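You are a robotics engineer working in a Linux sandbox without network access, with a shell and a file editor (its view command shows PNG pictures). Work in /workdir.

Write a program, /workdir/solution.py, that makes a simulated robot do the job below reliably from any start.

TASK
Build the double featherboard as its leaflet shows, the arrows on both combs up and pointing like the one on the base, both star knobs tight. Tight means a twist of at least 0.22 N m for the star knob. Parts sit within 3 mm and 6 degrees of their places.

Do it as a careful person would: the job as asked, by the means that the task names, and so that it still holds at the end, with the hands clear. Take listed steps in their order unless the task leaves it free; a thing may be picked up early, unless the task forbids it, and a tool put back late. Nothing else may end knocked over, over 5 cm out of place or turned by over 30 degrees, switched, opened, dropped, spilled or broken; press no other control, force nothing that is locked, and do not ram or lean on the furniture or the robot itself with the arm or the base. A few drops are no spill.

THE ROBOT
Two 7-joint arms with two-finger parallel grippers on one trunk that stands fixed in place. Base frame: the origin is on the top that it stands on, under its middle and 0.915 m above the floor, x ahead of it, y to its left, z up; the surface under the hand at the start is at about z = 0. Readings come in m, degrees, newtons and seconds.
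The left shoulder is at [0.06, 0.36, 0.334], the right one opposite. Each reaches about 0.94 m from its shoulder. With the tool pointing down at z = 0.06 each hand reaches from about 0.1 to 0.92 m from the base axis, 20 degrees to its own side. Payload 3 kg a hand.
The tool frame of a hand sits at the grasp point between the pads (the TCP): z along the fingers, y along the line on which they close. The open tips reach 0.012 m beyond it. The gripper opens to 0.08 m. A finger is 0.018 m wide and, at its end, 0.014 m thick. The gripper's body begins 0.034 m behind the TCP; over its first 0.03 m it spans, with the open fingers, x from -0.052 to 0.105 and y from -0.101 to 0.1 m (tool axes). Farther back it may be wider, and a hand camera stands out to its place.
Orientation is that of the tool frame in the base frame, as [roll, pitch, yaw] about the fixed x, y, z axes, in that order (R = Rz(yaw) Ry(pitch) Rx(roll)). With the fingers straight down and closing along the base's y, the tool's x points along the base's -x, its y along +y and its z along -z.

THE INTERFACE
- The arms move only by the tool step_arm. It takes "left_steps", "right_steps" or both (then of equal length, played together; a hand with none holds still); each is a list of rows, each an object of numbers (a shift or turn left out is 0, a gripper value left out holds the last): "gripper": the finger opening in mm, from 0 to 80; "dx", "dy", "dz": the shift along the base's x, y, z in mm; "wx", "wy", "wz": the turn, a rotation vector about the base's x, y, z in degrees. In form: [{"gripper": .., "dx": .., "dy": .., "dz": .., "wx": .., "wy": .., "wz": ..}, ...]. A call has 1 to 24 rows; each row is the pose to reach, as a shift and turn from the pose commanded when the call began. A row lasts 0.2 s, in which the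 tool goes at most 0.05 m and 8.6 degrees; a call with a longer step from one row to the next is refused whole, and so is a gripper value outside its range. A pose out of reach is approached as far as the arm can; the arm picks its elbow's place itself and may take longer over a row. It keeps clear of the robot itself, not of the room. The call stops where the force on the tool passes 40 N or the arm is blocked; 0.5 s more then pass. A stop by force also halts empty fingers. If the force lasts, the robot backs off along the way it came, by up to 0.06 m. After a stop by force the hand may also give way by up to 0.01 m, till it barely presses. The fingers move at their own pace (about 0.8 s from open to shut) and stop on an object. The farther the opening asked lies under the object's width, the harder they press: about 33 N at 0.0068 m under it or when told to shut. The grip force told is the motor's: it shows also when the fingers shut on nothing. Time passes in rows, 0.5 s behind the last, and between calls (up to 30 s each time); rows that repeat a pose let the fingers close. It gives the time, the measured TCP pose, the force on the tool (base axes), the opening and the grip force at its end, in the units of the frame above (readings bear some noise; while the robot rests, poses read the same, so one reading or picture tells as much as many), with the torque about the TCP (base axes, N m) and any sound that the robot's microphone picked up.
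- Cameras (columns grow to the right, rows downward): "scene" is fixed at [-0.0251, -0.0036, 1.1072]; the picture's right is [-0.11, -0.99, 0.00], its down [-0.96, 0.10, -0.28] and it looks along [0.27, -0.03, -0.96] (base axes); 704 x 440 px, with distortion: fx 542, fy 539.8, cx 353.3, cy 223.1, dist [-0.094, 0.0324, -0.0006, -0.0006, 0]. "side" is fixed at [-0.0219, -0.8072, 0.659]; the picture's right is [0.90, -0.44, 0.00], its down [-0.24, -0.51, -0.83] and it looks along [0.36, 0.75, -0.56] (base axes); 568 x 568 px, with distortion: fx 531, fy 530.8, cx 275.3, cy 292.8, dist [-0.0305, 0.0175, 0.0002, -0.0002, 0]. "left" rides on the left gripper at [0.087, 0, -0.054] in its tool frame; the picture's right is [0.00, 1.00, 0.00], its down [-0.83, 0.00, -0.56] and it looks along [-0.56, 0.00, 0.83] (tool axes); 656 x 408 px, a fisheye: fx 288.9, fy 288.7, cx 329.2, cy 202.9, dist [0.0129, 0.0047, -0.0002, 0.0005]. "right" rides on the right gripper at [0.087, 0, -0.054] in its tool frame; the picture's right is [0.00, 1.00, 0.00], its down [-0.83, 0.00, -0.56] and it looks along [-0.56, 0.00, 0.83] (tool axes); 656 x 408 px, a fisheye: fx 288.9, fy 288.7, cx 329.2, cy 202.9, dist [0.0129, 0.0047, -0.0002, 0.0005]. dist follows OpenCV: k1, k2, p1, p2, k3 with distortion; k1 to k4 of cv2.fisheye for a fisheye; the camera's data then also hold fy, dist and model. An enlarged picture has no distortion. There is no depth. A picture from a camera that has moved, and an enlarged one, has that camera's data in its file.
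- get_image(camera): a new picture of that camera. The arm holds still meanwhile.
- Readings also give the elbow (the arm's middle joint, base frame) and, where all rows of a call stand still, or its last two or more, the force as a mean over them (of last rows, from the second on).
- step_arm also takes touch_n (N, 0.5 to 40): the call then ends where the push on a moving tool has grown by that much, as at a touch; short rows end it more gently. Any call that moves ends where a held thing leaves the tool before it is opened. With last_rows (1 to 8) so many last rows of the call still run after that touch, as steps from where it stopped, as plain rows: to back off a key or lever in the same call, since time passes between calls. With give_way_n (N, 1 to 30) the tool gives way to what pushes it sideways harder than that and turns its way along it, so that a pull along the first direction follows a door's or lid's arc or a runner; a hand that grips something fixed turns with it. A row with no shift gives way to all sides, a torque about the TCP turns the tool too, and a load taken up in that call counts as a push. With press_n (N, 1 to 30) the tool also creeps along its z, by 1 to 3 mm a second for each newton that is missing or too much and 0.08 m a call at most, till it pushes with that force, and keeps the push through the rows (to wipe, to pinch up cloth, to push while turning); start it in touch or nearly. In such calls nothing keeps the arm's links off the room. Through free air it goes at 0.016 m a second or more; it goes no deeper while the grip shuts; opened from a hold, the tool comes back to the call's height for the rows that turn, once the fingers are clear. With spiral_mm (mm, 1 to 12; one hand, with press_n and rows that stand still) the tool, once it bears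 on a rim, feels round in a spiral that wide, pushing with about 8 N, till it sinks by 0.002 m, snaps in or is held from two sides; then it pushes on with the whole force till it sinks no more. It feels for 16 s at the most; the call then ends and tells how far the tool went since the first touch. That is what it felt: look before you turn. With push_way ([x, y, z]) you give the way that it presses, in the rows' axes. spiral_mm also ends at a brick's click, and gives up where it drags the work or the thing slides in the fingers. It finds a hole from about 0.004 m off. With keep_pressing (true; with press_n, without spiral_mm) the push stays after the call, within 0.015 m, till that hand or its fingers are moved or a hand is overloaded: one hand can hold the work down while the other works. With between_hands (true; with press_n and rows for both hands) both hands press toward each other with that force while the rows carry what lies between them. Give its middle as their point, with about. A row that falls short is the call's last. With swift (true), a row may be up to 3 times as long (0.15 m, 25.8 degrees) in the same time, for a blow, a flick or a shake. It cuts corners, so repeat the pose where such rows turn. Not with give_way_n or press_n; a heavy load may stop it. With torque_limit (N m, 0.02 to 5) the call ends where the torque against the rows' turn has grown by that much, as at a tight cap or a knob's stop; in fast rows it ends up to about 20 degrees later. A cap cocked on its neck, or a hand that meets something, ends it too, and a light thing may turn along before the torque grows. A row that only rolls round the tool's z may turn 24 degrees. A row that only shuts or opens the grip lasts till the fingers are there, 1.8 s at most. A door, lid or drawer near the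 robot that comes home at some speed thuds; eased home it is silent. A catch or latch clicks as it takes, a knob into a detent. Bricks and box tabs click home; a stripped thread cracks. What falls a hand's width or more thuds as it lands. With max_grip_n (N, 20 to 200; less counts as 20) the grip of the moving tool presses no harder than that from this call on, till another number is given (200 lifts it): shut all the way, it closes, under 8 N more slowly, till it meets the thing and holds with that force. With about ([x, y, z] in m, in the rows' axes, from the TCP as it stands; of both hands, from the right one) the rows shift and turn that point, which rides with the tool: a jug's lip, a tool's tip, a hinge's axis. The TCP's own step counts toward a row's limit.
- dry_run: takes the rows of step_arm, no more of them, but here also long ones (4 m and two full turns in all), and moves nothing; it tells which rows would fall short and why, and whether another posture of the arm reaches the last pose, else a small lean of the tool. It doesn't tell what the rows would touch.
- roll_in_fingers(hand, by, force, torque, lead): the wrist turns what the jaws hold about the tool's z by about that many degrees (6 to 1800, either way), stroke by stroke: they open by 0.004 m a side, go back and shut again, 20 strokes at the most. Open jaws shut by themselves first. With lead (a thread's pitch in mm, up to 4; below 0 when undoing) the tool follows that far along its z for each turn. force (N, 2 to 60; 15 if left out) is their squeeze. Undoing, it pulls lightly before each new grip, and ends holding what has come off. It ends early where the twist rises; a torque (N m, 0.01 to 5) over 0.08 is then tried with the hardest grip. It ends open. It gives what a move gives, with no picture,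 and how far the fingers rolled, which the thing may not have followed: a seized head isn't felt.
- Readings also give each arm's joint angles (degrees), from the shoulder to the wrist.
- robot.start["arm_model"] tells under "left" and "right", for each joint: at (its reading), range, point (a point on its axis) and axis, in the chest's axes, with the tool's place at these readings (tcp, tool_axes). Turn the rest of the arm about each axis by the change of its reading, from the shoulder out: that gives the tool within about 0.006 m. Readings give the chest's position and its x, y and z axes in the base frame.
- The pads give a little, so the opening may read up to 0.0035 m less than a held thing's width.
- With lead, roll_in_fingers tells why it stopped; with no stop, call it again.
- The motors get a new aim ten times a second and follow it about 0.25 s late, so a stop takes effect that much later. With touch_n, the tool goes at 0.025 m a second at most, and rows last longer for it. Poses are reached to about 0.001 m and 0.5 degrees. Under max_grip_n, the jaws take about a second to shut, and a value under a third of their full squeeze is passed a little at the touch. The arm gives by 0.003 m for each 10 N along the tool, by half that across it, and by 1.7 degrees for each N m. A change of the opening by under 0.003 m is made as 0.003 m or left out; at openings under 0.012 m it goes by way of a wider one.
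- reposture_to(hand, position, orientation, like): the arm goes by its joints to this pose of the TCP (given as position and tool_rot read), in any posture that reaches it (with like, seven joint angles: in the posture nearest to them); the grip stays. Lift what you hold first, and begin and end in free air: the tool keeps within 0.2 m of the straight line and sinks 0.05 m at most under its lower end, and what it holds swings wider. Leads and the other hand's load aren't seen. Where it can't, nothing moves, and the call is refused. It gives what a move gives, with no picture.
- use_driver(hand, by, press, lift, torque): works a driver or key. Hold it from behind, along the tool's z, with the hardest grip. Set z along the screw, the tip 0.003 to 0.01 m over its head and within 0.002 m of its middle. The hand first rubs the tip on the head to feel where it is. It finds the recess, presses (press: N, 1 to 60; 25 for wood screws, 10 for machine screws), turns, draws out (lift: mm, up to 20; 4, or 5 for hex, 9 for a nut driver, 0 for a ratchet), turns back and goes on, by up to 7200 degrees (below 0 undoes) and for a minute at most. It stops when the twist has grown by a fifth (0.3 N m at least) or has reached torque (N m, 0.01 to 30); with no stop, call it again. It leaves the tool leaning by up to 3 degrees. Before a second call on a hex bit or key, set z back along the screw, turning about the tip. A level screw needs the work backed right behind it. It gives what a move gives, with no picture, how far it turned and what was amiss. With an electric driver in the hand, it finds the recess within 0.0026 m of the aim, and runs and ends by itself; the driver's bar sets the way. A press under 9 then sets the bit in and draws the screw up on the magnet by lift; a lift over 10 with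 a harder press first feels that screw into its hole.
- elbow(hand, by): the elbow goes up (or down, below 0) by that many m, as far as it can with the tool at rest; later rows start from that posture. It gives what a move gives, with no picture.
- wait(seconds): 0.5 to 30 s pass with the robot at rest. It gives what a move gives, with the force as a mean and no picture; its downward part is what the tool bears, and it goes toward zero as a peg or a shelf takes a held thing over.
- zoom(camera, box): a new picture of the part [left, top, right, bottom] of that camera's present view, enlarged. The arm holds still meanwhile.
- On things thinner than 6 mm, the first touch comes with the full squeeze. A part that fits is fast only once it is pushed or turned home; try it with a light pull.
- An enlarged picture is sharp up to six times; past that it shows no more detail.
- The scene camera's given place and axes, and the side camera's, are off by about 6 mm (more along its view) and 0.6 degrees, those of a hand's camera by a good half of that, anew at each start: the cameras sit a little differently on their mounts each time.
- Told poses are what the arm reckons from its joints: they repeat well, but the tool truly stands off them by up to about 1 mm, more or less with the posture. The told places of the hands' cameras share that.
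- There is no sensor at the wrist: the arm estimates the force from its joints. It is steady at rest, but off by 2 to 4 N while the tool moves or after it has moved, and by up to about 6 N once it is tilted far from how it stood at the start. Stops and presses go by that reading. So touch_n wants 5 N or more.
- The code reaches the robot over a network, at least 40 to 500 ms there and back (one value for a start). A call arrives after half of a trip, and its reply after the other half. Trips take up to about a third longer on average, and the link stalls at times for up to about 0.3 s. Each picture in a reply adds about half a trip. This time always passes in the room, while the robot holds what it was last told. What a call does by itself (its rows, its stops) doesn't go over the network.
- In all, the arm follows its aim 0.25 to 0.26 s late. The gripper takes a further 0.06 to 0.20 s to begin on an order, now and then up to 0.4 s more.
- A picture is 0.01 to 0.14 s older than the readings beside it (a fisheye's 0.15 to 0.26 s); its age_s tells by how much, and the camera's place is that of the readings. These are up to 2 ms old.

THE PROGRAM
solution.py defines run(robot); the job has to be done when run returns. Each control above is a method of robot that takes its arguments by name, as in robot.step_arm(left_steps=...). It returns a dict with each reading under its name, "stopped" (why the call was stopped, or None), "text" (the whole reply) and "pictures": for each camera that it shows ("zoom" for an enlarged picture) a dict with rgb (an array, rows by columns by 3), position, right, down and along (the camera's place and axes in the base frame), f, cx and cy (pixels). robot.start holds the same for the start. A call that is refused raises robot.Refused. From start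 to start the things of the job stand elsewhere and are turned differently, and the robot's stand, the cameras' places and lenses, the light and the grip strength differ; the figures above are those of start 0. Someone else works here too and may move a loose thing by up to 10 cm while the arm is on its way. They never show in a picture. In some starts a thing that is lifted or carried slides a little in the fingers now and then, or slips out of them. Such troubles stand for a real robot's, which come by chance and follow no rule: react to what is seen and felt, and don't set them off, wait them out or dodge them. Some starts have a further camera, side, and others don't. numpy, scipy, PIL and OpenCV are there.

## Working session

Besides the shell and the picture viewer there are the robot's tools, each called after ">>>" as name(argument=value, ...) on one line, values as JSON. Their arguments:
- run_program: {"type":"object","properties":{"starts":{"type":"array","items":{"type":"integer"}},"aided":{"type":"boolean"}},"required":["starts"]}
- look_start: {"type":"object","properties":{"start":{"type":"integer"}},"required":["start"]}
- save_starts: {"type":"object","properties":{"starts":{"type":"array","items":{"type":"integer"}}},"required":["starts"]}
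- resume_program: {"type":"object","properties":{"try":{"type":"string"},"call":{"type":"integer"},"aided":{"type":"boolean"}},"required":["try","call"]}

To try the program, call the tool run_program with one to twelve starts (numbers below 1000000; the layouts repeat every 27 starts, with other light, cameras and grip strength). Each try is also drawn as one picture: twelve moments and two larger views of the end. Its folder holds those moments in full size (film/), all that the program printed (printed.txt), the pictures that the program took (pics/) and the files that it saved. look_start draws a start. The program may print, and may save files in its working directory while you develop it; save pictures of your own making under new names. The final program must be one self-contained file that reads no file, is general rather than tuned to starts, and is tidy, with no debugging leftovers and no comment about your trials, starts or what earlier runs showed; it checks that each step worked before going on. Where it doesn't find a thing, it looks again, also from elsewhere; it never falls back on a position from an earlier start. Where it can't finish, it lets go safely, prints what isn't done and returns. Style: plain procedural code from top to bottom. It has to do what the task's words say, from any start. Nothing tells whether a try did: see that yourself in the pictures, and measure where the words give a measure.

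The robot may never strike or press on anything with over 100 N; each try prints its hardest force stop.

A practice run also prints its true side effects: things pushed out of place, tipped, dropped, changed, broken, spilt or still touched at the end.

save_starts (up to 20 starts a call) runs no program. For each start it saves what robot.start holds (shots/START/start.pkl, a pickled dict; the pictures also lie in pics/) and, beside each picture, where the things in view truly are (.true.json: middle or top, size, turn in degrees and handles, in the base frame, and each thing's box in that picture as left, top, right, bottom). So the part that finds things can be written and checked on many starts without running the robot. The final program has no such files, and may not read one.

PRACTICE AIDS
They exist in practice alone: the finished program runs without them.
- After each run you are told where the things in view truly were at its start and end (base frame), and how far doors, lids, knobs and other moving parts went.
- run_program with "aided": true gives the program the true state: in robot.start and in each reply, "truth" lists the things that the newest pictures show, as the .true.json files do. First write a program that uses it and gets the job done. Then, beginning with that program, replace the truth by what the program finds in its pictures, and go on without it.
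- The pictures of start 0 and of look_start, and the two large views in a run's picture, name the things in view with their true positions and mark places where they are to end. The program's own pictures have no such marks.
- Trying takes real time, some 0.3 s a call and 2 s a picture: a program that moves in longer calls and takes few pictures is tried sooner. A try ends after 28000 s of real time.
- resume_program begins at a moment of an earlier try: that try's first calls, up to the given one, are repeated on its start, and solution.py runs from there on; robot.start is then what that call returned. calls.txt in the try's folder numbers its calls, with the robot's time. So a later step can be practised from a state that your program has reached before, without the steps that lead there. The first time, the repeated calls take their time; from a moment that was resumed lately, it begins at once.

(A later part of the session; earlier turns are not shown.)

```bash
cd /workdir; cat src/a_head.py src/a_zdbg.py src/b_arm.py
```

```text
"""Builds the double featherboard: comb, two spacers, comb, two washers, two star knobs."""
import itertools
from types import SimpleNamespace as Record

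import cv2
import numpy as np
from scipy import ndimage
from scipy.spatial.transform import Rotation

HANDS = ("left", "right")
UP = np.array([0.0, 0.0, 1.0])

# What the program knows at the moment: the robot, its last reply and the things it has seen.
now = Record()


class Trouble(Exception):
    """A step did not go as planned."""


class Refusal(Trouble):
    """The robot did not take a call."""


class NoRoom(Trouble):
    """No hand can get its fingers round a part."""


class DeadEnd(Exception):
    """The job cannot be finished."""


# ---------------------------------------------------------------- geometry

def turn(axis, degrees):
    return Rotation.from_rotvec(unit(axis) * np.radians(degrees)).as_matrix()


def unit(v):
    v = np.asarray(v, float)
    return v / np.maximum(np.linalg.norm(v, axis=-1, keepdims=True), 1e-12)


def pose(position=(0, 0, 0), axes=np.eye(3)):
    T = np.eye(4)
    T[:3, :3], T[:3, 3] = axes, position
    return T


def inverse(T):
    return pose(-T[:3, :3].T @ T[:3, 3], T[:3, :3].T)


def apply(T, points):
    return np.asarray(points, float) @ T[:3, :3].T + T[:3, 3]


def shifted(T, by):
    return pose(T[:3, 3] + by, T[:3, :3])


def nudge(step):
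    """The pose for a small step: three shifts, then a rotation vector in radians."""
    return pose(step[:3], Rotation.from_rotvec(step[3:]).as_matrix())


def angle(a, b):
    return np.degrees(np.arccos(np.clip(unit(a) @ unit(b), -1, 1)))


def heading(v):
    return np.degrees(np.arctan2(v[1], v[0]))


def turn_between(a, b):
    """By how many degrees two poses are turned against each other."""
    return np.degrees(Rotation.from_matrix(a[:3, :3] @ b[:3, :3].T).magnitude())


def is_close(a, b):
    return np.linalg.norm(a[:3, 3] - b[:3, 3]) < 0.03 and turn_between(a, b) < 32


def swing(a, b):
    """The shortest turn that takes direction a to b."""
    return turn(np.cross(a, b) + [1e-9, 0, 0], angle(a, b))


def upright(axes):
    return swing(axes[:, 2], UP) @ axes


def tool_axes(yaw, lean=0.0):
    """Fingers down. At yaw 0 the camera is on the robot's side; a lean above 0 lowers it."""
    return turn(UP, yaw) @ np.diag([-1.0, 1.0, -1.0]) @ turn([0, 1, 0], -lean)


def block(centre, size, axes=np.eye(3)):
    return pose(centre, axes), np.asarray(size, float) / 2


def distance_to_blocks(points, blocks):
    """For each point, its distance to the nearest block (below 0 inside one)."""
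    least = np.full(points.shape[:-1], 9.0)
    for T, half in blocks:
        d = np.abs((points - T[:3, 3]) @ T[:3, :3]) - half
        outside = np.sqrt((np.maximum(d, 0) ** 2).sum(-1))
        least = np.minimum(least, outside + np.minimum(d.max(-1), 0))
    return least

import sys, time, pickle  #DBG
np.set_printoptions(precision=4, suppress=True, linewidth=200)  #DBG
def dbg(*a):  #DBG
    print(f"[{now.reply['time_s']:.0f}]", *[np.round(x, 4 if np.abs(x).max() < 0.7 and x.size == 3 and False else (1 if np.abs(x).max() > 0.7 else 4)) if isinstance(x, np.ndarray) else x for x in a])  #DBG
def draw(view, items, name):  #DBG
    now.drawn = getattr(now, 'drawn', 0) + 1  #DBG
    im = np.clip(255 * (view.image / np.percentile(view.image, 99.5)) ** 0.8, 0, 255).astype(np.uint8)[:, :, ::-1].copy()  #DBG
    for kind, T, others in items:  #DBG
        for u in visible_edges(view, kind, T, others)[1]: cv2.circle(im, tuple(u.round().astype(int)), 1, (0, 0, 255), -1)  #DBG
    cv2.imwrite(f"v{now.drawn:03d}_{now.reply['time_s']:.0f}_{name}.jpg", im)  #DBG
    pickle.dump(dict(picture=view.picture, items=items, mount=now.mount, board=now.board, things=now.things, fitted=now.fitted, held=now.held, colour=now.board_colour, reply={k: v for k, v in now.reply.items() if k != 'pictures'}, centre=on_plane(view, [view.half, view.half], middle_of(items[0][0], items[0][1]), view.T[:3, 2]), reach=view.half * view.grain, grain=view.grain), open(f"v{now.drawn:03d}_{now.reply['time_s']:.0f}_{name}.pkl", 'wb'))  #DBG

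# ---------------------------------------------------------------- the arms

SHOULDER = {"left": np.array([0.06, 0.36, 0.334]), "right": np.array([0.06, -0.36, 0.334])}
MIRROR = {"left": -1.0, "right": 1.0}
JOINT_LOW = np.array([-164.0, -99, -164, 6, -164, -33, -209])
JOINT_HIGH = np.array([164.0, 99, 164, 174, 164, 179, 119])
JOINT_WEIGHT = np.array([1.0, 1.0, 0.8, 1.0, 0.7, 0.7, 0.3])
UPPER_ARM = np.array([0.0825, 0, 0.316])
FOREARM = np.array([-0.0825, 0, 0.384])
WRIST = np.array([-0.088, 0, 0.207])
FINGERTIP, WIDEST = 0.012, 0.08

# Balls that cover the links: frame, x, y, z, radius. The first six stay near the shoulder.
LINK_BALLS = np.array(
    [[0, 0, y, 0, 0.07] for y in (-0.065, 0.065)]
    + [[1, 0, 0, z, 0.07] for z in (0.06, 0.13, 0.2)] + [[1, 0.03, 0, 0.26, 0.075]]
    + [[2, 0, y, 0, 0.068] for y in (-0.055, 0.055)]
    + [[2, -0.05, 0, 0.05, 0.08], [2, -0.0825, 0, 0.11, 0.07], [2, -0.0825, 0, 0.17, 0.07]]
    + [[3, 0, y, z, 0.055] for y in (-0.06, 0.06) for z in (-0.15, -0.075, 0)]
    + [[4, 0, 0, 0, 0.06], [4, -0.045, 0, 0, 0.06], [4, -0.088, 0, -0.025, 0.058], [4, -0.088, 0, 0.03, 0.058]])
PALM = np.array([[0, 0, -0.125, 0.048]])


def hand_balls(opening):
    """Balls that cover the gripper, in the tool frame: x, y, z, radius."""
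    balls = [[0, 0, -0.125, 0.048], [0.05, 0, -0.085, 0.012], [-0.041, 0, -0.072, 0.017]]
    balls += [[0.092, y, -0.066, 0.017] for y in (-0.007, 0.007)]
    balls += [[x, y, -0.05, 0.005] for x in (-0.048, -0.035) for y in (-0.012, 0, 0.012)]
    balls += [[x, y, -0.125, 0.024] for x in (-0.02, 0.02) for y in (-0.068, 0.068)]
    balls += [[0, y, z, r] for y in (-0.072, -0.036, 0, 0.036, 0.072) for z, r in ((-0.085, 0.03), (-0.06, 0.027))]
    balls += [[x, y, -0.043, 0.009] for x in (-0.011, 0.011) for y in np.linspace(-0.092, 0.092, 11)]
    for side in (-1, 1):
        balls += [[x, side * (opening / 2 + y), z, 0.003] for x in (-0.006, 0.006)
                  for y in (0.003, 0.011) for z in (-0.003, FINGERTIP - 0.003)]
        balls += [[0, side * (opening / 2 + 0.013), -0.012, 0.009], [0, side * (opening / 2 + 0.018), -0.026, 0.011]]
    return np.array(balls)


def about_z(a):
    c, s, o = np.cos(a), np.sin(a), np.zeros_like(a)
    return np.stack([c, -s, o, s, c, o, o, o, o + 1], -1).reshape(-1, 3, 3)


def about_y(a):
    c, s, o = np.cos(a), np.sin(a), np.zeros_like(a)
    return np.stack([c, o, s, o, o + 1, o, -s, o, c], -1).reshape(-1, 3, 3)


def link_frames(hand, postures):
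    """Origins and axes of shoulder, upper arm, elbow, forearm, wrist and tool for each posture."""
    q, m = np.radians(np.atleast_2d(postures)), MIRROR[hand]
    R0 = about_z(m * q[:, 0])
    R1 = R0 @ about_y(q[:, 1]) @ about_z(m * q[:, 2])
    R2 = R1 @ about_y(q[:, 3])
    R3 = R2 @ about_z(m * q[:, 4])
    R4 = R3 @ about_y(q[:, 5])
    R5 = R4 @ about_z(m * q[:, 6])
    shoulder = np.tile(SHOULDER[hand], (len(q), 1))
    elbow = shoulder + R1 @ UPPER_ARM
    wrist = elbow + R2 @ FOREARM
    return (np.stack([shoulder, shoulder, elbow, wrist, wrist, wrist + R4 @ WRIST], 1),
            np.stack([R0, R1, R2, R3, R4, R5], 1))


def tool_at(hand, posture):
    origins, axes = link_frames(hand, posture)
    return pose(origins[0, 5], axes[0, 5])


def postures_for(hand, T, margin=3.0, step=1.5):
    """All postures that put the tool at T, solved in closed form for each angle of the last joint."""
    m = MIRROR[hand]
    q7 = np.radians(np.arange(JOINT_LOW[6], JOINT_HIGH[6], step))
    R4 = T[:3, :3] @ about_z(-m * q7)
    reach = T[:3, 3] - R4 @ WRIST - SHOULDER[hand]
    a, b = np.linalg.norm(UPPER_ARM), np.linalg.norm(FOREARM)
    bend = ((reach ** 2).sum(1) - a * a - b * b) / (2 * a * b)
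    q4 = np.arccos(np.clip(bend, -1, 1)) + np.arcsin(UPPER_ARM[0] / a) - np.arcsin(FOREARM[0] / b)
    in_forearm = about_y(-q4) @ UPPER_ARM + FOREARM
    in_wrist = np.einsum("nji,nj->ni", R4, reach)
    sine = -in_wrist[:, 1] / in_forearm[:, 0]
    ok = (np.abs(bend) < 0.97) & (np.abs(sine) < 1)
    q7, q4, in_forearm, in_wrist, sine, R4 = (v[ok] for v in (q7, q4, in_forearm, in_wrist, sine, R4))
    found = []
    for q5 in (np.arcsin(sine), np.pi - np.arcsin(sine)):
        q6 = np.arctan2(np.cos(q5) * in_forearm[:, 0], in_forearm[:, 2]) - np.arctan2(in_wrist[:, 0], in_wrist[:, 2])
        R1 = R4 @ about_y(-q6) @ about_z(-q5) @ about_y(-q4)
        for s in (1, -1):
            q1 = np.arctan2(s * R1[:, 1, 2], s * R1[:, 0, 2])
            q2 = s * np.arccos(np.clip(R1[:, 2, 2], -1, 1))
            q3 = np.arctan2(s * R1[:, 2, 1], -s * R1[:, 2, 0])
            found.append(np.stack([m * q1, q2, m * q3, q4, m * q5, q6, q7], 1))
    middle = (JOINT_LOW + JOINT_HIGH) / 2
    q = (np.degrees(np.concatenate(found)) - middle + 180) % 360 - 180 + middle
    return q[((q > JOINT_LOW + margin) & (q < JOINT_HIGH - margin)).all(1)]


def arm_balls(hand, postures, tool_balls):
    """Centres (posture, ball, xyz) and radii of the balls on the links, then of those on the tool."""
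    origins, axes = link_frames(hand, postures)
    balls = np.vstack([LINK_BALLS, np.c_[np.full(len(tool_balls), 5), tool_balls]])
    frame = balls[:, 0].astype(int)
    return origins[:, frame] + np.einsum("nbij,bj->nbi", axes[:, frame], balls[:, 1:4]), balls[:, 4]


def other(hand):
    return HANDS[1 - HANDS.index(hand)]


def column_gap(hand, points):
    """Distance from points to the space round an arm's column that the robot does not go into."""
    aside = np.linalg.norm(points[..., :2] - SHOULDER[hand][:2], axis=-1)
    return np.hypot(aside, np.maximum(points[..., 2] - 0.35, 0)) - np.interp(points[..., 2], [0.14, 0.25], [0.104, 0.112])


def ball_gaps(centres, their_centres, their_radii):
    """For each centre, its distance to the nearest of those balls."""
    square = (centres ** 2).sum(-1)[..., None] + (their_centres ** 2).sum(-1) - 2 * centres @ their_centres.T
    return (np.sqrt(np.maximum(square, 0)) - their_radii).min(-1)


def arm_cover(hand, posture):
    """Centres and radii of the balls that cover an arm in that posture, with its hand as it is."""
    centres, radii = arm_balls(hand, posture, tool_cover(hand))
    return centres[0], radii


def arm_clearance(hand, postures, tool_balls, blocks, other_arm=None):
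    """For each posture, the room that its links and that its tool have, as two arrays."""
    centres, radii = arm_balls(hand, postures, tool_balls)
    gap = np.minimum(distance_to_blocks(centres, blocks), column_gap(other(hand), centres))
    n = len(LINK_BALLS)
    gap[:, 11:] = np.minimum(gap[:, 11:], column_gap(hand, centres[:, 11:]))
    if other_arm is not None:
        gap = np.minimum(gap, ball_gaps(centres, *other_arm) - 0.025)
    own = np.linalg.norm(centres[:, n:, None] - centres[:, None, :6], axis=-1) - radii[:6]
    gap[:, n:] = np.minimum(gap[:, n:], own.min(-1))
    gap -= radii
    return gap[:, :n].min(1), gap[:, n:].min(1)


def tool_clearance(poses, tool_balls, blocks):
    """For each pose, the room that the tool has there."""
    centres = np.array([apply(T, tool_balls[:, :3]) for T in poses])
    gap = np.minimum(distance_to_blocks(centres, blocks), np.minimum(*(column_gap(hand, centres) for hand in HANDS)))
    return (gap - tool_balls[:, 3]).min(1)


def posture_cost(hand, postures):
    """Low for easy postures: the elbow high, the wrist unflipped, the joints far from their limits."""
    slack = np.minimum(postures - JOINT_LOW, JOINT_HIGH - postures)
    elbow = link_frames(hand, postures)[0][:, 2]
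    return (4 * np.maximum(0, 15 - slack).sum(1) + 600 * np.maximum(0, 0.58 - elbow[:, 2])
            + 0.25 * np.abs(postures[:, [0, 2, 4]]).sum(1))


def joint_distance(a, b):
    return np.linalg.norm((a - b) * JOINT_WEIGHT, axis=-1)


def best_posture(hand, stations, blocks, near, other_arm=None):
    """The easiest posture at the first pose from which the arm can go on through the further ones.

    Returns its cost and the posture, or None if there is none.
    """
    chain = [postures_for(hand, stations[0])]
    for T in stations[1:]:
        further = postures_for(hand, T, margin=2.0)
        if not len(further) or not len(chain[0]):
            return None
        apart = joint_distance(chain[-1][:, None], further[None])
        chain.append(further[apart.argmin(1)])
        chain = [q[apart.min(1) < 40] for q in chain]
    if not len(chain[0]):
        return None
    change = joint_distance(chain[0], near)
    cost = np.mean([posture_cost(hand, q) for q in chain], 0)
    cost += 2.0 * change - 70 if is_close(tool_at(hand, near), stations[0]) else 0.4 * change
    order = np.argsort(cost)
    for batch in (order[:24:4], order[24::8]):
        if len(batch):
            links, wrist = arm_clearance(hand, np.concatenate([q[batch] for q in chain]), PALM, blocks, other_arm)
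            room = np.minimum(links, wrist + 0.01).reshape(len(chain), -1).min(0)
            total = np.where(room > 0.012, cost[batch] + 2000 * np.maximum(0, 0.04 - room), np.inf)
            if np.isfinite(total.min()):
                return total.min(), chain[0][batch[total.argmin()]]
    return None


# ---------------------------------------------------------------- moving

def command(name, **arguments):
    """Calls the robot and sees to it that the hands still have what they held. Returns why it stopped early, or None."""
    try:
        now.reply = getattr(now.robot, name)(**arguments)
    except now.robot.Refused as refusal:
        raise Refusal(f"{name} was refused: {refusal}")
    now.is_still = name == "wait"
    if now.reply['time_s'] > 2000: raise SystemExit('too long')  #DBG
    if now.reply['stopped'] and 'as much as was asked' not in now.reply['stopped']: dbg('STOP', name, now.reply['stopped'][:150])  #DBG
    for hand, grip in now.held.items():
        if grip and opening(hand) < grip.width - 0.007:
            now.held[hand], now.spot = None, apply(tool(hand) @ grip.T, SHAPES[grip.kind].middle)
            raise Trouble(f"a {grip.kind} slipped out of the {hand} hand")
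    return now.reply["stopped"]


def play(hand, rows, **options):
    """Plays rows with one hand. Returns why they stopped early, or None."""
    return command("step_arm", **{hand + "_steps": rows}, **options)


def settle():
    """Lets the arms come to rest: they creep on after a move, and a picture is older than the readings beside it."""
    if not now.is_still:
        was = [tool(hand) for hand in HANDS]  #DBG
        command("wait", seconds=0.5)
        now.crept = getattr(now, 'crept', []) + [max((round(1000 * float(np.linalg.norm(tool(hand)[:3, 3] - T[:3, 3])), 1), round(float(turn_between(tool(hand), T)), 1)) for hand, T in zip(HANDS, was))]  #DBG


def joints(hand):
    return np.array(now.reply[hand + "_joint angles"], float)


def tool(hand):
    axes = Rotation.from_euler("xyz", now.reply[hand + "_tool_rot"], degrees=True).as_matrix()
    return pose(now.reply[hand + "_position"], axes)


def opening(hand):
    return now.reply[hand + "_opening"]


def twist(hand):
    return now.reply[hand + "_torque"][2]


def cover_with(grip):
    cover = SHAPES[grip.kind].balls
    return np.vstack([hand_balls(grip.width), np.c_[apply(grip.T, cover[:, :3]), cover[:, 3]]])


def tool_cover(hand):
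    """Balls that cover the gripper and what it holds."""
    return cover_with(now.held[hand]) if now.held[hand] else hand_balls(opening(hand))


def leg_is_free(hand, a, b, balls, blocks, other_arm, ends):
    """Whether the straight way between two postures is clear; near the ends it may be as tight as there."""
    way = np.linspace(a, b, int(joint_distance(a, b) / 2.5) + 3)
    links, tool_gap = arm_clearance(hand, way, balls, blocks, other_arm)
    tcp = link_frames(hand, way)[0][:, 5]
    need_links, need_tool = np.full(len(way), 0.015), np.full(len(way), 0.025)
    for posture, link_room, tool_room in ends:
        away = joint_distance(way, posture)
        need_links = np.minimum(need_links, link_room - 0.003 + 0.0002 * away)
        need_tool = np.minimum(need_tool, tool_room - 0.002 + 0.0004 * away)
    return (links > need_links).all() and (tool_gap > need_tool).all() and tcp[:, 2].max() < 0.62


def raised(hand, posture, by):
    options = postures_for(hand, shifted(tool_at(hand, posture), by))
    return options[[joint_distance(options, posture).argmin()]] if len(options) else np.empty((0, 7))


def plan_way(hand, goal):
    """Postures that lead from the present one to the goal, found by growing a tree from each end."""
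    start, around = joints(hand), (tool_cover(hand), obstacles(), arm_cover(other(hand), joints(other(hand))))
    ends = [(q, *(gap[0] for gap in arm_clearance(hand, q, *around))) for q in (start, goal)]
    if min(ends[1][1:]) < 0.002:
        raise Trouble(f"the {hand} arm has no room where it is to go")

    def free(a, b):
        return leg_is_free(hand, a, b, *around, ends)

    if free(start, goal):
        return [goal]
    trees = [[[start]], [[goal]]]
    tries = [(side, q) for lift in (0.05, 0.1, 0.18) for side in (0, 1) for q in raised(hand, trees[side][0][0], lift * UP)]
    for k in range(400):
        spread = (12 + k / 8) / JOINT_WEIGHT ** 0.5
        q = start + (goal - start) * now.random.random() + now.random.normal(size=7) * spread
        tries.append((k % 2, np.clip(q, JOINT_LOW + 5, JOINT_HIGH - 5)))
    for side, q in tries:
        if min(gap[0] for gap in arm_clearance(hand, q, *around)) < 0.015:
            continue
        branch = min(trees[side], key=lambda way: joint_distance(way[-1], q))
        if not free(branch[-1], q):
            continue
        trees[side].append(branch + [q])
        for meeting in sorted(trees[1 - side], key=lambda way: joint_distance(way[-1], q))[:3]:
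            if free(q, meeting[-1]):
                way = (branch + [q] + meeting[::-1])[::1 - 2 * side]
                short = [0]
                while short[-1] < len(way) - 1:
                    i = short[-1]
                    short.append(next(j for j in range(len(way) - 1, i, -1) if j == i + 1 or free(way[i], way[j])))
                return [way[i] for i in short[1:]]
    raise Trouble(f"the {hand} arm finds no clear way")


def split_leg(hand, a, b):
    """Cuts a leg into pieces in which the tool stays near the straight line and hardly sinks."""
    tcp = link_frames(hand, np.linspace(a, b, 11))[0][:, 5]
    stray = np.linalg.norm(tcp - np.linspace(tcp[0], tcp[-1], 11), axis=1).max()
    sink = min(tcp[0, 2], tcp[-1, 2]) - tcp[:, 2].min()
    if stray < 0.1 and sink < 0.025:
        return [b]
    return split_leg(hand, a, (a + b) / 2) + split_leg(hand, (a + b) / 2, b)


def reposture(hand, posture):
    """Goes by the joints to a posture; a way that the robot refuses as a whole is taken in halves."""
    T, start = tool_at(hand, posture), joints(hand)
    angles = Rotation.from_matrix(T[:3, :3]).as_euler("xyz", degrees=True)
    try:
        stopped = command("reposture_to", hand=hand, position=T[:3, 3].tolist(), orientation=angles.tolist(), like=posture.tolist())
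    except Refusal:
        if joint_distance(start, posture) < 12:
            raise
        reposture(hand, (start + posture) / 2)
        reposture(hand, posture)
    else:
        if stopped:
            raise Trouble(stopped)


def follow_way(hand, posture):
    if joint_distance(joints(hand), posture) > 1:
        for goal in plan_way(hand, posture):
            for q in split_leg(hand, joints(hand), goal):
                reposture(hand, q)


def arms_gap(hand, way, other_posture):
    """How near an arm that goes through these postures comes to the other one."""
    centres, radii = arm_balls(hand, way, tool_cover(hand))
    return (ball_gaps(centres, *arm_cover(other(hand), other_posture)) - radii).min()


def park(hand, others_way=None):
    """Puts the hand high up on its own side, clear of the postures that the other arm is to go through."""
    blocks, side, options = obstacles(), -MIRROR[hand], []
    way = joints(other(hand)) if others_way is None else others_way
    for z, y, x in itertools.product((0.36, 0.5), (0.42, 0.54, 0.66, 0.33), (0.42, 0.33)):
        T = pose([x, side * y, z], tool_axes(side * 60 * (y > 0.6)))
        found = tool_clearance([T], tool_cover(hand), blocks)[0] > 0.03 and best_posture(hand, [T], blocks, joints(hand))
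        if found:
            options.append((arms_gap(other(hand), way, found[1]), found[1]))
            if options[-1][0] > 0.08:
                break
    if not options:
        raise Trouble(f"there is no room to park the {hand} arm")
    follow_way(hand, max(options, key=lambda option: option[0])[1])


def travel(hand, posture):
    """Takes the arm through free air to a posture; the other arm makes room if it holds nothing."""
    way = np.linspace(joints(hand), posture, 12)
    if not now.held[other(hand)] and arms_gap(hand, way, joints(other(hand))) < 0.07:
        park(other(hand), way)
    follow_way(hand, posture)


def slide(hand, T, stride=0.02, rest=0, **options):
    """Moves the tool to T on a straight line. Returns why it stopped early, or None."""
    while True:
        here = tool(hand)
        shift = T[:3, 3] - here[:3, 3]
        spin = Rotation.from_matrix(T[:3, :3] @ here[:3, :3].T).as_rotvec(degrees=True)
        count = int(max(np.linalg.norm(shift) / stride, np.linalg.norm(spin) / 6)) + 1
        shares = [min(1.0, k / count) for k in range(1, count + rest + 1)][:24]
        rows = [dict(zip(("dx", "dy", "dz", "wx", "wy", "wz"), (np.r_[1000 * shift, spin] * s).tolist())) for s in shares]
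        stopped = play(hand, rows, **options)
        to_go = np.linalg.norm(tool(hand)[:3, 3] - T[:3, 3])
        if stopped or count <= 24 and to_go < 0.005:
            return stopped
        if to_go > max(0.005, np.linalg.norm(shift) - 0.003):
            return "the arm fell short"


def glide(hand, T, **options):
    """Moves the tool to T on a straight line on which nothing should stop it."""
    stopped = slide(hand, T, **options)
    if stopped:
        raise Trouble(stopped)


def roll(hand, degrees):
    """Turns a hand that points down about its own axis, anticlockwise as seen from above."""
    count = int(abs(degrees) / 20) + 1
    stopped = play(hand, [{"wz": float(degrees * k / count)} for k in range(1, count + 1)])
    if stopped:
        raise Trouble(stopped)


def set_grip(hand, width, force=200):
    if width == 0 or abs(min(width, WIDEST) - opening(hand)) > 0.002:
        play(hand, [{"gripper": 1000 * float(min(width, WIDEST))}], max_grip_n=force)
```

```bash
cd /workdir; cat src/c_shapes.py src/d_see.py src/e_room.py
```

```text
# ---------------------------------------------------------------- the parts
# A shape is a table of edge points: place, direction, the normals of the two faces that meet
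# there, and whether the edge is sharp (a smooth one shows only on the outline). Sizes in mm.

def edge_rows(a, b, normal_1, normal_2, sharp, spacing):
    count = max(1, round(np.linalg.norm(b - a) / spacing))
    places = a + (b - a) * ((np.arange(count) + 0.5) / count)[:, None]
    return np.c_[places / 1000, np.tile(np.r_[unit(b - a), normal_1, normal_2, sharp], (count, 1))]


def loft(rings, spacing, sharp_rings=None):
    """Edges of a solid given by anticlockwise polygons (z, corners), from the bottom up."""
    rings = [np.c_[corners, np.full(len(corners), z)] for z, corners in rings]
    sides = [unit(np.cross(np.roll(low, -1, 0) - low, high - low)) for low, high in zip(rings, rings[1:])]
    faces = [np.tile(-UP, (len(rings[0]), 1))] + sides + [np.tile(UP, (len(rings[0]), 1))]
    rows = []
    for k, ring in enumerate(rings):
        for i in range(len(ring)):
            sharp = sharp_rings is None or k in sharp_rings
            rows.append(edge_rows(ring[i], ring[(i + 1) % len(ring)], faces[k][i], faces[k + 1][i], sharp, spacing))
            if k < len(sides):
                corner = sides[k][i - 1] @ sides[k][i] < 0.6
                rows.append(edge_rows(ring[i], rings[k + 1][i], sides[k][i - 1], sides[k][i], corner, spacing))
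    return np.vstack(rows)


def marking(corners, z, facing, spacing, closed=True):
    """Edges of a figure on a flat face: a printed arrow, or the rim of a hole."""
    ring = np.c_[corners, np.full(len(corners), z)]
    pairs = zip(ring if closed else ring[:-1], np.roll(ring, -1, 0))
    return np.vstack([edge_rows(a, b, facing * UP, facing * UP, True, spacing) for a, b in pairs])


def circle(radius, count=48, lobes=0.0, y=0.0):
    a = 2 * np.pi * np.arange(count) / count
    return (radius + lobes * np.cos(6 * a))[:, None] * np.c_[np.cos(a), np.sin(a)] + [0, y]


def rectangle(x0, x1, y0, y1):
    return np.array([[x0, y0], [x1, y0], [x1, y1], [x0, y1]], float)


def arrow(x, length, head=17.5, width=7.0, shaft=2.0):
    tail, neck = length / 2, head - length / 2
    return np.array([[-shaft, tail], [-shaft, neck], [-width, neck], [0, -tail], [width, neck], [shaft, neck], [shaft, tail]]) + [x, 0]


def mm_block(x0, x1, y0, y1, z0, z1):
    low, high = np.array([x0, y0, z0]) / 1000, np.array([x1, y1, z1]) / 1000
    return block((low + high) / 2, high - low)


def shape(edges, middle, slabs=(), rounds=(), blocks=None, balls=()):
    """Slabs and rounds (y, radius, lobes, z0, z1) hide edges; the arms avoid the blocks; balls cover it when held."""
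    edges, middle = np.vstack(edges), np.array(middle) / 1000
    return Record(edges=edges, middle=middle, radius=np.linalg.norm(edges[:, :3] - middle, axis=1).max(),
                                 slabs=slabs, rounds=np.array(rounds, float) / 1000, blocks=blocks or slabs,
                                 balls=np.array(balls, float) / 1000)


STUD_Y, STUD_TOP, PLATE, COMB, SPACER, WASHER, KNOB = 0.045, 0.079, 0.016, 0.014, 0.020, 0.002, 0.024


BASE_ARROW = marking(arrow(-43.1, 46.3, 17.7, 7.15, 2.05), 16, 1, 1.5)


def base_shape():
    """Its origin lies on the board midway between the studs; its arrow points along -y."""
    edges = [loft([(0, rectangle(-60, 14, -84.3, 84.3)), (15, rectangle(-60, 14, -84.3, 84.3)),
                   (16, rectangle(-59, 13, -83.3, 83.3))], 3, sharp_rings=[]), BASE_ARROW]
    edges += [loft([(16, circle(3.95, 24, y=y)), (76.9, circle(3.95, 24, y=y)), (78.8, circle(2.5, 24, y=y))], 2, [])
              for y in (-45, 45)]
    plate = mm_block(-60, 14, -84.3, 84.3, 0, 16)
    return shape(edges, [-23, 0, 16], [plate], [[y, 4, 0, 0, 78] for y in (-45, 45)],
                 [plate] + [mm_block(-4, 4, y - 4, y + 4, 0, 79) for y in (-45, 45)])


def comb_shape():
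    """Its origin lies on the plain face midway between the slots; feathers along +x, arrow along -y."""
    outline = np.array([[-13.5, -75], [13.5, -75], [13.5, -61.5], [42.5, -76.5], [42.5, 60], [13.5, 75], [-13.5, 75]])
    edges = [loft([(0, outline), (14, outline)], 3)]
    edges += [marking(rectangle(-8, 8, y - 4.6, y + 4.6), z, facing, 1.5) for y in (-45, 45) for z, facing in ((0, -1), (14, 1))]
    edges.append(marking(arrow(0.4, 46.2), 14, 1, 1.5))
    balls = [[x, y, 7, 9] for x in (-5, 14.5, 34) for y in np.linspace(-68, 68, 7)]
    return shape(edges, [14.5, 0, 7], [mm_block(-13.5, 13.5, -75, 75, 0, 14), mm_block(13.5, 42.5, -62, 60, 0, 14)],
                 blocks=[mm_block(-13.5, 42.5, -76.5, 75, 0, 14)], balls=balls)


def ring_shape(radius, bore, height):
    edges = [loft([(0, circle(radius)), (height, circle(radius))], 1.5),
             marking(circle(bore, 24), 0, -1, 1.5), marking(circle(bore, 24), height, 1, 1.5)]
    return shape(edges, [0, 0, height / 2], rounds=[[0, radius, 0, 0, height]],
                 blocks=[mm_block(-radius, radius, -radius, radius, 0, height)], balls=[[0, 0, height / 2, radius]])


def knob_shape():
    """Its origin lies at the mouth of its thread; one lobe points along +x."""
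    rim, inset = circle(17.9, 72, 2.15), circle(16.0, 72, 2.1)
    edges = [loft([(12, inset), (13.2, rim), (21.9, rim), (24, inset)], 1.5, [0, 3]),
             loft([(0, circle(9.6)), (12, circle(9.6))], 1.5, [0]), marking(circle(4.0, 24), 0, -1, 1.5)]
    return shape(edges, [0, 0, 12], rounds=[[0, 9.6, 0, 0, 12], [0, 17.6, 2.15, 13, 23]],
                 blocks=[mm_block(-19, 19, -19, 19, 0, 24)], balls=[[0, 0, 15, 19]])


def board_shape():
    outline = rectangle(-155, 155, -380, 380)
    return shape([loft([(0, outline), (12, outline)], 5)], [0, 0, 12], [mm_block(-155, 155, -380, 380, 0, 12)])


def pads_shape():
    """The edges of the dark finger pads, fully open, as the hand's camera sees them. Its origin is the TCP."""
    lines = np.array([[[8.7, 42, 10.7], [8.7, 48.5, 10.7]], [[8.7, 49.8, 9], [8.7, 49.9, -3]],
                      [[7, 48.7, -4.7], [-6.5, 48.7, -4.7]], [[-8.6, 48, -4.7], [-8.6, 42, -4.7]]])
    facing = unit([1, 0, -1])
    return shape([edge_rows(a * [1, s, 1], b * [1, s, 1], facing, facing, True, 0.6) for a, b in lines for s in (-1, 1)], [0, 0, 0])


SHAPES = {"base": base_shape(), "comb": comb_shape(), "spacer": ring_shape(11, 4.5, 20),
          "washer": ring_shape(12, 4.4, 2), "knob": knob_shape(), "board": board_shape(), "pads": pads_shape()}


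# ---------------------------------------------------------------- pictures

def camera_pose(picture):
    """Where the camera truly is: the told place, mended by what is known of its mount."""
    u, _, vt = np.linalg.svd(np.array([picture["right"], picture["down"], picture["along"]], float).T)
    return pose(picture["position"], u @ vt) @ now.mount[picture["camera"]]


def through_lens(picture, points):
    """Pixels of points given in the camera's frame."""
    x, y, z = np.moveaxis(points, -1, 0)
    if picture.get("model") == "fisheye":
        k, r = picture["dist"], np.hypot(x, y) + 1e-12
        t = np.arctan2(r, z)
        scale = t * (1 + k[0] * t ** 2 + k[1] * t ** 4 + k[2] * t ** 6 + k[3] * t ** 8) / r
        a, b = x * scale, y * scale
    else:
        a, b = x / np.maximum(z, 1e-6), y / np.maximum(z, 1e-6)
        if "dist" in picture:
            k1, k2, p1, p2, k3 = picture["dist"]
            r2 = np.minimum(a * a + b * b, 2.0)
            scale = 1 + k1 * r2 + k2 * r2 ** 2 + k3 * r2 ** 3
            a, b = a * scale + 2 * p1 * a * b + p2 * (r2 + 2 * a * a), b * scale + p1 * (r2 + 2 * b * b) + 2 * p2 * a * b
    return np.stack([picture["f"] * a + picture["cx"], picture.get("fy", picture["f"]) * b + picture["cy"]], -1)


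def pixels(picture, points):
    return through_lens(picture, apply(inverse(camera_pose(picture)), points))


def sample(image, uv):
    uv = uv.astype(np.float32)
    return cv2.remap(image, uv[..., 0], uv[..., 1], cv2.INTER_LINEAR, borderMode=cv2.BORDER_REPLICATE)


def in_picture(picture, uv, border=3):
    height, width = picture["rgb"].shape[:2]
    inside = ((uv > border) & (uv < np.array([width, height]) - border - 1)).all(-1)
    if picture.get("model") == "fisheye":
        inside &= np.hypot(uv[..., 0] - picture["cx"], uv[..., 1] - picture["cy"]) < 1.08 * picture["f"]
    return inside


def make_view(picture, centre, reach, grain, level=False):
    """What lies within reach of centre, redrawn as by a plain camera with pixels of that grain (m) there.

    That camera is aimed at centre; for a level view it looks straight down, so that the scale is the same all over.
    """
    C = camera_pose(picture)
    z = -UP if level else unit(centre - C[:3, 3])
    x = unit(np.cross(-np.eye(3)[0] if level else C[:3, 1], z))
    aim = np.array([x, np.cross(z, x), z]).T
    target, half = (centre - C[:3, 3]) @ aim / grain, int(reach / grain)
    across = np.arange(-half, half + 1.0)
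    rays = np.stack(np.broadcast_arrays(across[None], across[:, None], 0.0), -1) + target
    uv = through_lens(picture, rays @ aim.T @ C[:3, :3])
    stretch = np.linalg.norm(uv[half, half + 1] - uv[half, half])
    image = cv2.GaussianBlur(picture["rgb"].astype(np.float32), (0, 0), max(0.6, 0.8 * stretch))
    image, valid = sample(image, uv), in_picture(picture, uv)
    dx, dy = (cv2.Sobel(image, -1, *d, scale=1 / 8) for d in ((1, 0), (0, 1)))
    energy = (dx * dx + dy * dy).sum(-1)
    noise = np.sqrt(np.percentile(energy[valid], 40)) + 0.05 if valid.any() else 1.0
    field = np.stack([(dx * dx - dy * dy).sum(-1), 2 * (dx * dy).sum(-1)], -1) / (energy + (4 * noise) ** 2)[..., None]
    field = (field * valid[..., None]).astype(np.float32)
    return Record(picture=picture, T=pose(C[:3, 3], aim), f=target[2], origin=half - target[:2], half=half,
                                 grain=grain, image=image, valid=valid, free=valid.copy(), noise=noise, field=field,
                                 soft=cv2.GaussianBlur(field, (0, 0), 0.8))


def view_pixels(view, points):
    inside = apply(inverse(view.T), points)
    return view.f * inside[..., :2] / inside[..., 2:] + view.origin


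def view_rays(view, uv):
    return np.concatenate([uv - view.origin, np.full_like(uv[..., :1], view.f)], -1) @ view.T[:3, :3].T


def on_plane(view, uv, point, normal=UP):
    """Where the rays of these pixels meet the plane through that point."""
    rays = view_rays(view, np.asarray(uv, float))
    return view.T[:3, 3] + rays * ((point - view.T[:3, 3]) @ normal) / (rays @ normal)[..., None]


# ---------------------------------------------------------------- fitting shapes to pictures

def behind_blocks(points, eye, blocks, grow):
    """Which points have a block between themselves and the eye."""
    if not len(blocks):
        return np.zeros(len(points), bool)
    T, half = (np.array(column) for column in zip(*blocks))
    start, half = (points - T[:, None, :3, 3]) @ T[:, :3, :3], half[:, None] + grow
    way = (eye - points) @ T[:, :3, :3] + 1e-12
    near, far = (-half - start) / way, (half - start) / way
    enter, leave = np.minimum(near, far).max(-1), np.maximum(near, far).min(-1)
    return ((enter < leave) & (leave > 0) & (enter < 1)).any(0)


def behind_shape(points, eye, kind, T, grow):
    """Which points are hidden by a part at pose T."""
    form = SHAPES[kind]
    points, eye = apply(inverse(T), points), apply(inverse(T), eye)
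    hidden = behind_blocks(points, eye, form.slabs, grow)
    way = eye - points + 1e-12
    for y, radius, lobes, z0, z1 in form.rounds:
        ends = np.sort((np.array([z0 - grow, z1 + grow]) - points[:, 2:]) / way[:, 2:], 1)
        nearest = -((points[:, :2] - [0, y]) * way[:, :2]).sum(1) / (way[:, :2] ** 2).sum(1)
        span = (radius + lobes) / np.linalg.norm(way[:, :2], axis=1)
        enter = np.maximum(np.maximum(ends[:, 0], 0), nearest - span)
        leave = np.minimum(ends[:, 1], nearest + span)
        on_way = points[:, None, :2] - [0, y] + np.linspace(enter, leave, 9).T[..., None] * way[:, None, :2]
        rim = radius + grow + lobes * np.cos(6 * np.arctan2(on_way[..., 1], on_way[..., 0]))
        hidden |= (enter < leave) & (np.linalg.norm(on_way, axis=-1) < rim).any(1)
    return hidden


def in_view(view, uv):
    at = np.clip(uv.round().astype(int), 0, 2 * view.half)
    return (np.abs(uv - view.half) < view.half - 3).all(1) & view.valid[at[:, 1], at[:, 0]]


def uncovered(view, points, kind, T, others):
    """Which of these points on a part are hidden neither by the hands nor by other parts."""
    eye = view.T[:3, 3]
    clear = ~behind_blocks(points, eye, in_the_way(view.picture["hiders"], eye, T, kind), 0.0)
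    for thing in others:
        if in_the_way(blocks_of([thing]), eye, T, kind):
            clear &= ~behind_shape(points, eye, thing.kind, thing.T, -0.0002)
    return clear


def visible_edges(view, kind, T, others=()):
    """The edge points of a part that this view shows: places, pixels, normals in the picture, the share not hidden."""
    edges, eye = SHAPES[kind].edges, view.T[:3, 3]
    towards = apply(inverse(T), eye) - edges[:, :3]
    front_1, front_2 = (towards * edges[:, 6:9]).sum(1) > 0, (towards * edges[:, 9:12]).sum(1) > 0
    rows = np.flatnonzero((front_1 != front_2) | (front_1 & (edges[:, 12] > 0)))
    points = apply(T, edges[rows, :3])
    uv = view_pixels(view, points)
    along = view_pixels(view, points + 1e-4 * edges[rows, 3:6] @ T[:3, :3].T) - uv
    shown = in_view(view, uv) & (np.linalg.norm(along, axis=1) > 0.3e-4 / view.grain)
    shown = np.flatnonzero(shown & ~behind_shape(points, eye, kind, T, -0.0004))
    shown = shown[np.unique(uv[shown].round().astype(int) // 3 @ [1, 9999], return_index=True)[1]]
    for part in riders(kind, T):
        shown = shown[~behind_shape(points[shown], eye, part.kind, part.T, 0.0005)]
    whole, shown = len(shown), shown[uncovered(view, points[shown], kind, T, others)]
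    return points[shown], uv[shown], unit(along[shown][:, ::-1] * [1, -1]), len(shown) / max(whole, 1)


def in_the_way(blocks, eye, T, kind):
    """Those of the blocks that may stand between the eye and a part."""
    middle = middle_of(kind, T)
    return blocks if behind_blocks(middle[None], eye, blocks, SHAPES[kind].radius)[0] else []


def doubled(normals):
    return np.c_[normals[:, 0] ** 2 - normals[:, 1] ** 2, 2 * normals[:, 0] * normals[:, 1]]


def edge_offsets(view, kind, T, search, others=()):
    """For each visible edge point: its place, the way across it, how far off the picture's edge is, a weight."""
    points, uv, normals, share = visible_edges(view, kind, T, others)
    if len(points) < 6:
        return np.zeros((0, 3)), np.zeros((0, 3)), np.zeros(0), np.zeros(0), 0.0
    steps = np.arange(-search - 2, search + 2.1, 0.5)
    lines = uv[:, None] + steps[None, :, None] * normals[:, None]
    beside = (normals[:, ::-1] * [1, -1])[:, None]
    strips = [sample(view.image, lines + k * beside) for k in (-1.5, 0, 1.5)]
    profile = sum(strips) / 3
    across = np.linalg.norm(profile[:, 2:] - profile[:, :-2], axis=-1)
    lengthwise = np.linalg.norm(strips[2] - strips[0], axis=-1)[:, 1:-1] / 3
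    steps = steps[1:-1]
    peak = (across[:, 1:-1] >= across[:, :-2]) & (across[:, 1:-1] > across[:, 2:])
    quality = across ** 2 / (across ** 2 + 9 * lengthwise ** 2 + (3 * view.noise) ** 2 + (0.012 * profile[:, 1:-1, 1]) ** 2)
    merit = (quality * across ** 0.3 * np.exp(-(steps / search) ** 2))[:, 1:-1] * peak
    i, k = np.arange(len(points)), merit.argmax(1) + 1
    before, top, after = across[i, k - 1], across[i, k], across[i, k + 1]
    offset = steps[k] + 0.25 * np.clip((after - before) / np.maximum(2 * top - before - after, 1e-6), -1, 1)
    depth = (points - view.T[:3, 3]) @ view.T[:3, 2]
    way = np.c_[normals, -((uv - view.origin) * normals).sum(1) / view.f] @ view.T[:3, :3].T
    return points, way, offset * depth / view.f, quality[i, k] * peak.any(1), share


def support(view, kind, T, others=()):
    """How well the picture bears out a part's edges, from 0 to 1, going by the direction in which it does so least."""
    points, ways, offsets, weights, share = edge_offsets(view, kind, T, 2.0, others)
    if len(offsets) < 20:
        return 0.0
    compass, borne = view.T[:3, :2] @ circle(1, 12).T, weights * np.exp(-(offsets / (1.3 * view.grain)) ** 2)
    directions = unit(ways @ compass) ** 2
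    least = (borne @ directions / directions.sum(0)).min()
    if kind == "spacer":
        # Any corner in the picture bears out half of its boxy outline, so each half has to do its share.
        halves = (points - points.mean(0)) @ compass > 0
        least = min(least, 1.4 * (borne @ halves / halves.sum(0)).min())
    return least * min(1.0, share / 0.35, len(offsets) / (70 if kind in LARGE else 20))


def edge_equations(view, kind, T, search, others):
    points, way, offsets, weights, _ = edge_offsets(view, kind, T, search, others)
    weights = weights / (1 + (offsets / (0.35 * search * view.grain)) ** 2) ** 2 / (2 * view.grain) ** 2
    return points, way, offsets, weights


def refine(views, kind, T, slack, frame=np.eye(3), searches=(6, 4, 3, 2, 2), others=(), anchor=None):
    """Moves a part's pose till its edges lie on the pictures' edges.

    slack says how far it may stray from the anchor pose: three shifts (mm), three turns (degrees), in the frame's axes.
    """
    anchor = T if anchor is None else anchor
    stiffness = np.diag(np.r_[np.array(slack[:3]) / 1000, np.radians(slack[3:])] ** -2.0)
    for search in searches:
        middle = middle_of(kind, T)
        strayed = np.r_[(middle - middle_of(kind, anchor)) @ frame,
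                        Rotation.from_matrix(T[:3, :3] @ anchor[:3, :3].T).as_rotvec() @ frame]
        H, b = stiffness.copy(), -stiffness @ strayed
        for view in views:
            points, way, offsets, weights = edge_equations(view, kind, T, search, others)
            J = np.c_[way @ frame, np.cross(points - middle, way) @ frame]
            H, b = H + J.T @ (J * weights[:, None]), b + J.T @ (weights * offsets)
        step = np.linalg.solve(H, b)
        T = pose(middle) @ nudge(np.r_[frame @ step[:3], frame @ step[3:]]) @ pose(-middle) @ T
    return T


def middle_of(kind, T):
    return apply(T, SHAPES[kind].middle)


def slide_match(view, kind, T, within, others=(), normal=UP, landmarks=()):
    """Slides a part's outline over the view, together with those of the landmarks that are fitted on it.

    Returns the best match and the pose, moved in a plane, that gives it.
    """
    _, uv, normals, share = visible_edges(view, kind, T, others)
    if len(uv) < 15 or share < 0.2:
        return 0.0, T
    for part in landmarks:
        _, more_uv, more_normals, _ = visible_edges(view, part.kind, T @ part.T, others)
        uv, normals = np.vstack([uv, more_uv]), np.vstack([normals, more_normals])
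    span = int(within / view.grain)
    at = uv.round().astype(int)
    low = at.min(0)
    stencil = np.zeros((*(at.max(0) - low + 1)[::-1], 2), np.float32)
    np.add.at(stencil, (at[:, 1] - low[1], at[:, 0] - low[0]), doubled(normals) / len(uv))
    corner = np.maximum(low - span, 0)
    region = view.soft[corner[1]:low[1] + stencil.shape[0] + span, corner[0]:low[0] + stencil.shape[1] + span]
    _, best, _, where = cv2.minMaxLoc(cv2.matchTemplate(region, stencil, cv2.TM_CCORR))
    middle = middle_of(kind, T)
    return best, shifted(T, on_plane(view, view_pixels(view, middle) + corner + where - low, middle, normal) - middle)


# ---------------------------------------------------------------- the bench

BOARD_SIZE = np.array([0.31, 0.76, 0.012])
BOARD_TOP = 0.012
WALL_ASIDE = 0.59
RISERS = [(x, -0.235) for x in (-0.09, 0)] + [(x, 0.234 + y) for x in (-0.075, 0.055) for y in (-0.045, 0.045)]


def ground_blocks():
    """The bench top, the kit board and the risers on it."""
    blocks = [block([0, 0, -0.5], [4, 4, 1]), block([0, 0, BOARD_TOP / 2], BOARD_SIZE)]
    blocks += [block([x, y, BOARD_TOP + 0.004], [0.043, 0.012, 0.008]) for x, y in RISERS]
    return [(now.board @ T, half) for T, half in blocks]


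def room_blocks():
    """The space round the kit board that the arms keep out of: walls, leaflets, other gear, the camera's post."""
    lean = turn([0, 1, 0], 36)
    around = [block([0, WALL_ASIDE + 0.5, 1], [4, 1, 3]), block([0.87, 0, 1], [1, 4, 3]),
              block(np.array([0.172, 0.05, 0]) + lean @ [0.05, 0, 0.165], [0.1, 0.94, 0.34], lean),
              block([0.22, -0.53, 0.04], [0.2, 0.17, 0.09]), block([-0.04, -0.75, 0.04], [0.15, 0.4, 0.08]),
              block([0.1, -1.09, 0.09], [0.5, 1.0, 0.18])]
    camera_post = [block([-0.04, 0, 0.6], [0.14, 0.09, 1.2]), block([0, 0, 0.03], [0.15, 0.11, 0.06])]
    return [(now.board @ T, half) for T, half in around] + camera_post


def riders(kind, T, level=False):
    """The parts that are fitted on a thing that stands at T: as they were last seen, or else pressed level."""
    return [Record(kind=part.kind, T=T @ (pose(part.spot) if level and part.kind == "comb" else part.T))
            for part in now.fitted.values() if kind == "base"]


def known(but=None, level=False):
    """All parts whose places are known, except those in the hands."""
    things = [thing for thing in now.things if thing is not but]
    return things + [part for thing in things for part in riders(thing.kind, thing.T, level)]


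def blocks_of(things):
    return [(thing.T @ T, half) for thing in things for T, half in SHAPES[thing.kind].blocks]


def obstacles(but=None, level=False):
    return ground_blocks() + room_blocks() + blocks_of(known(but, level))


def bearers(things):
    """The blocks on which a small part may lie."""
    return ground_blocks() + blocks_of(thing for thing in things if thing.kind in LARGE)
```

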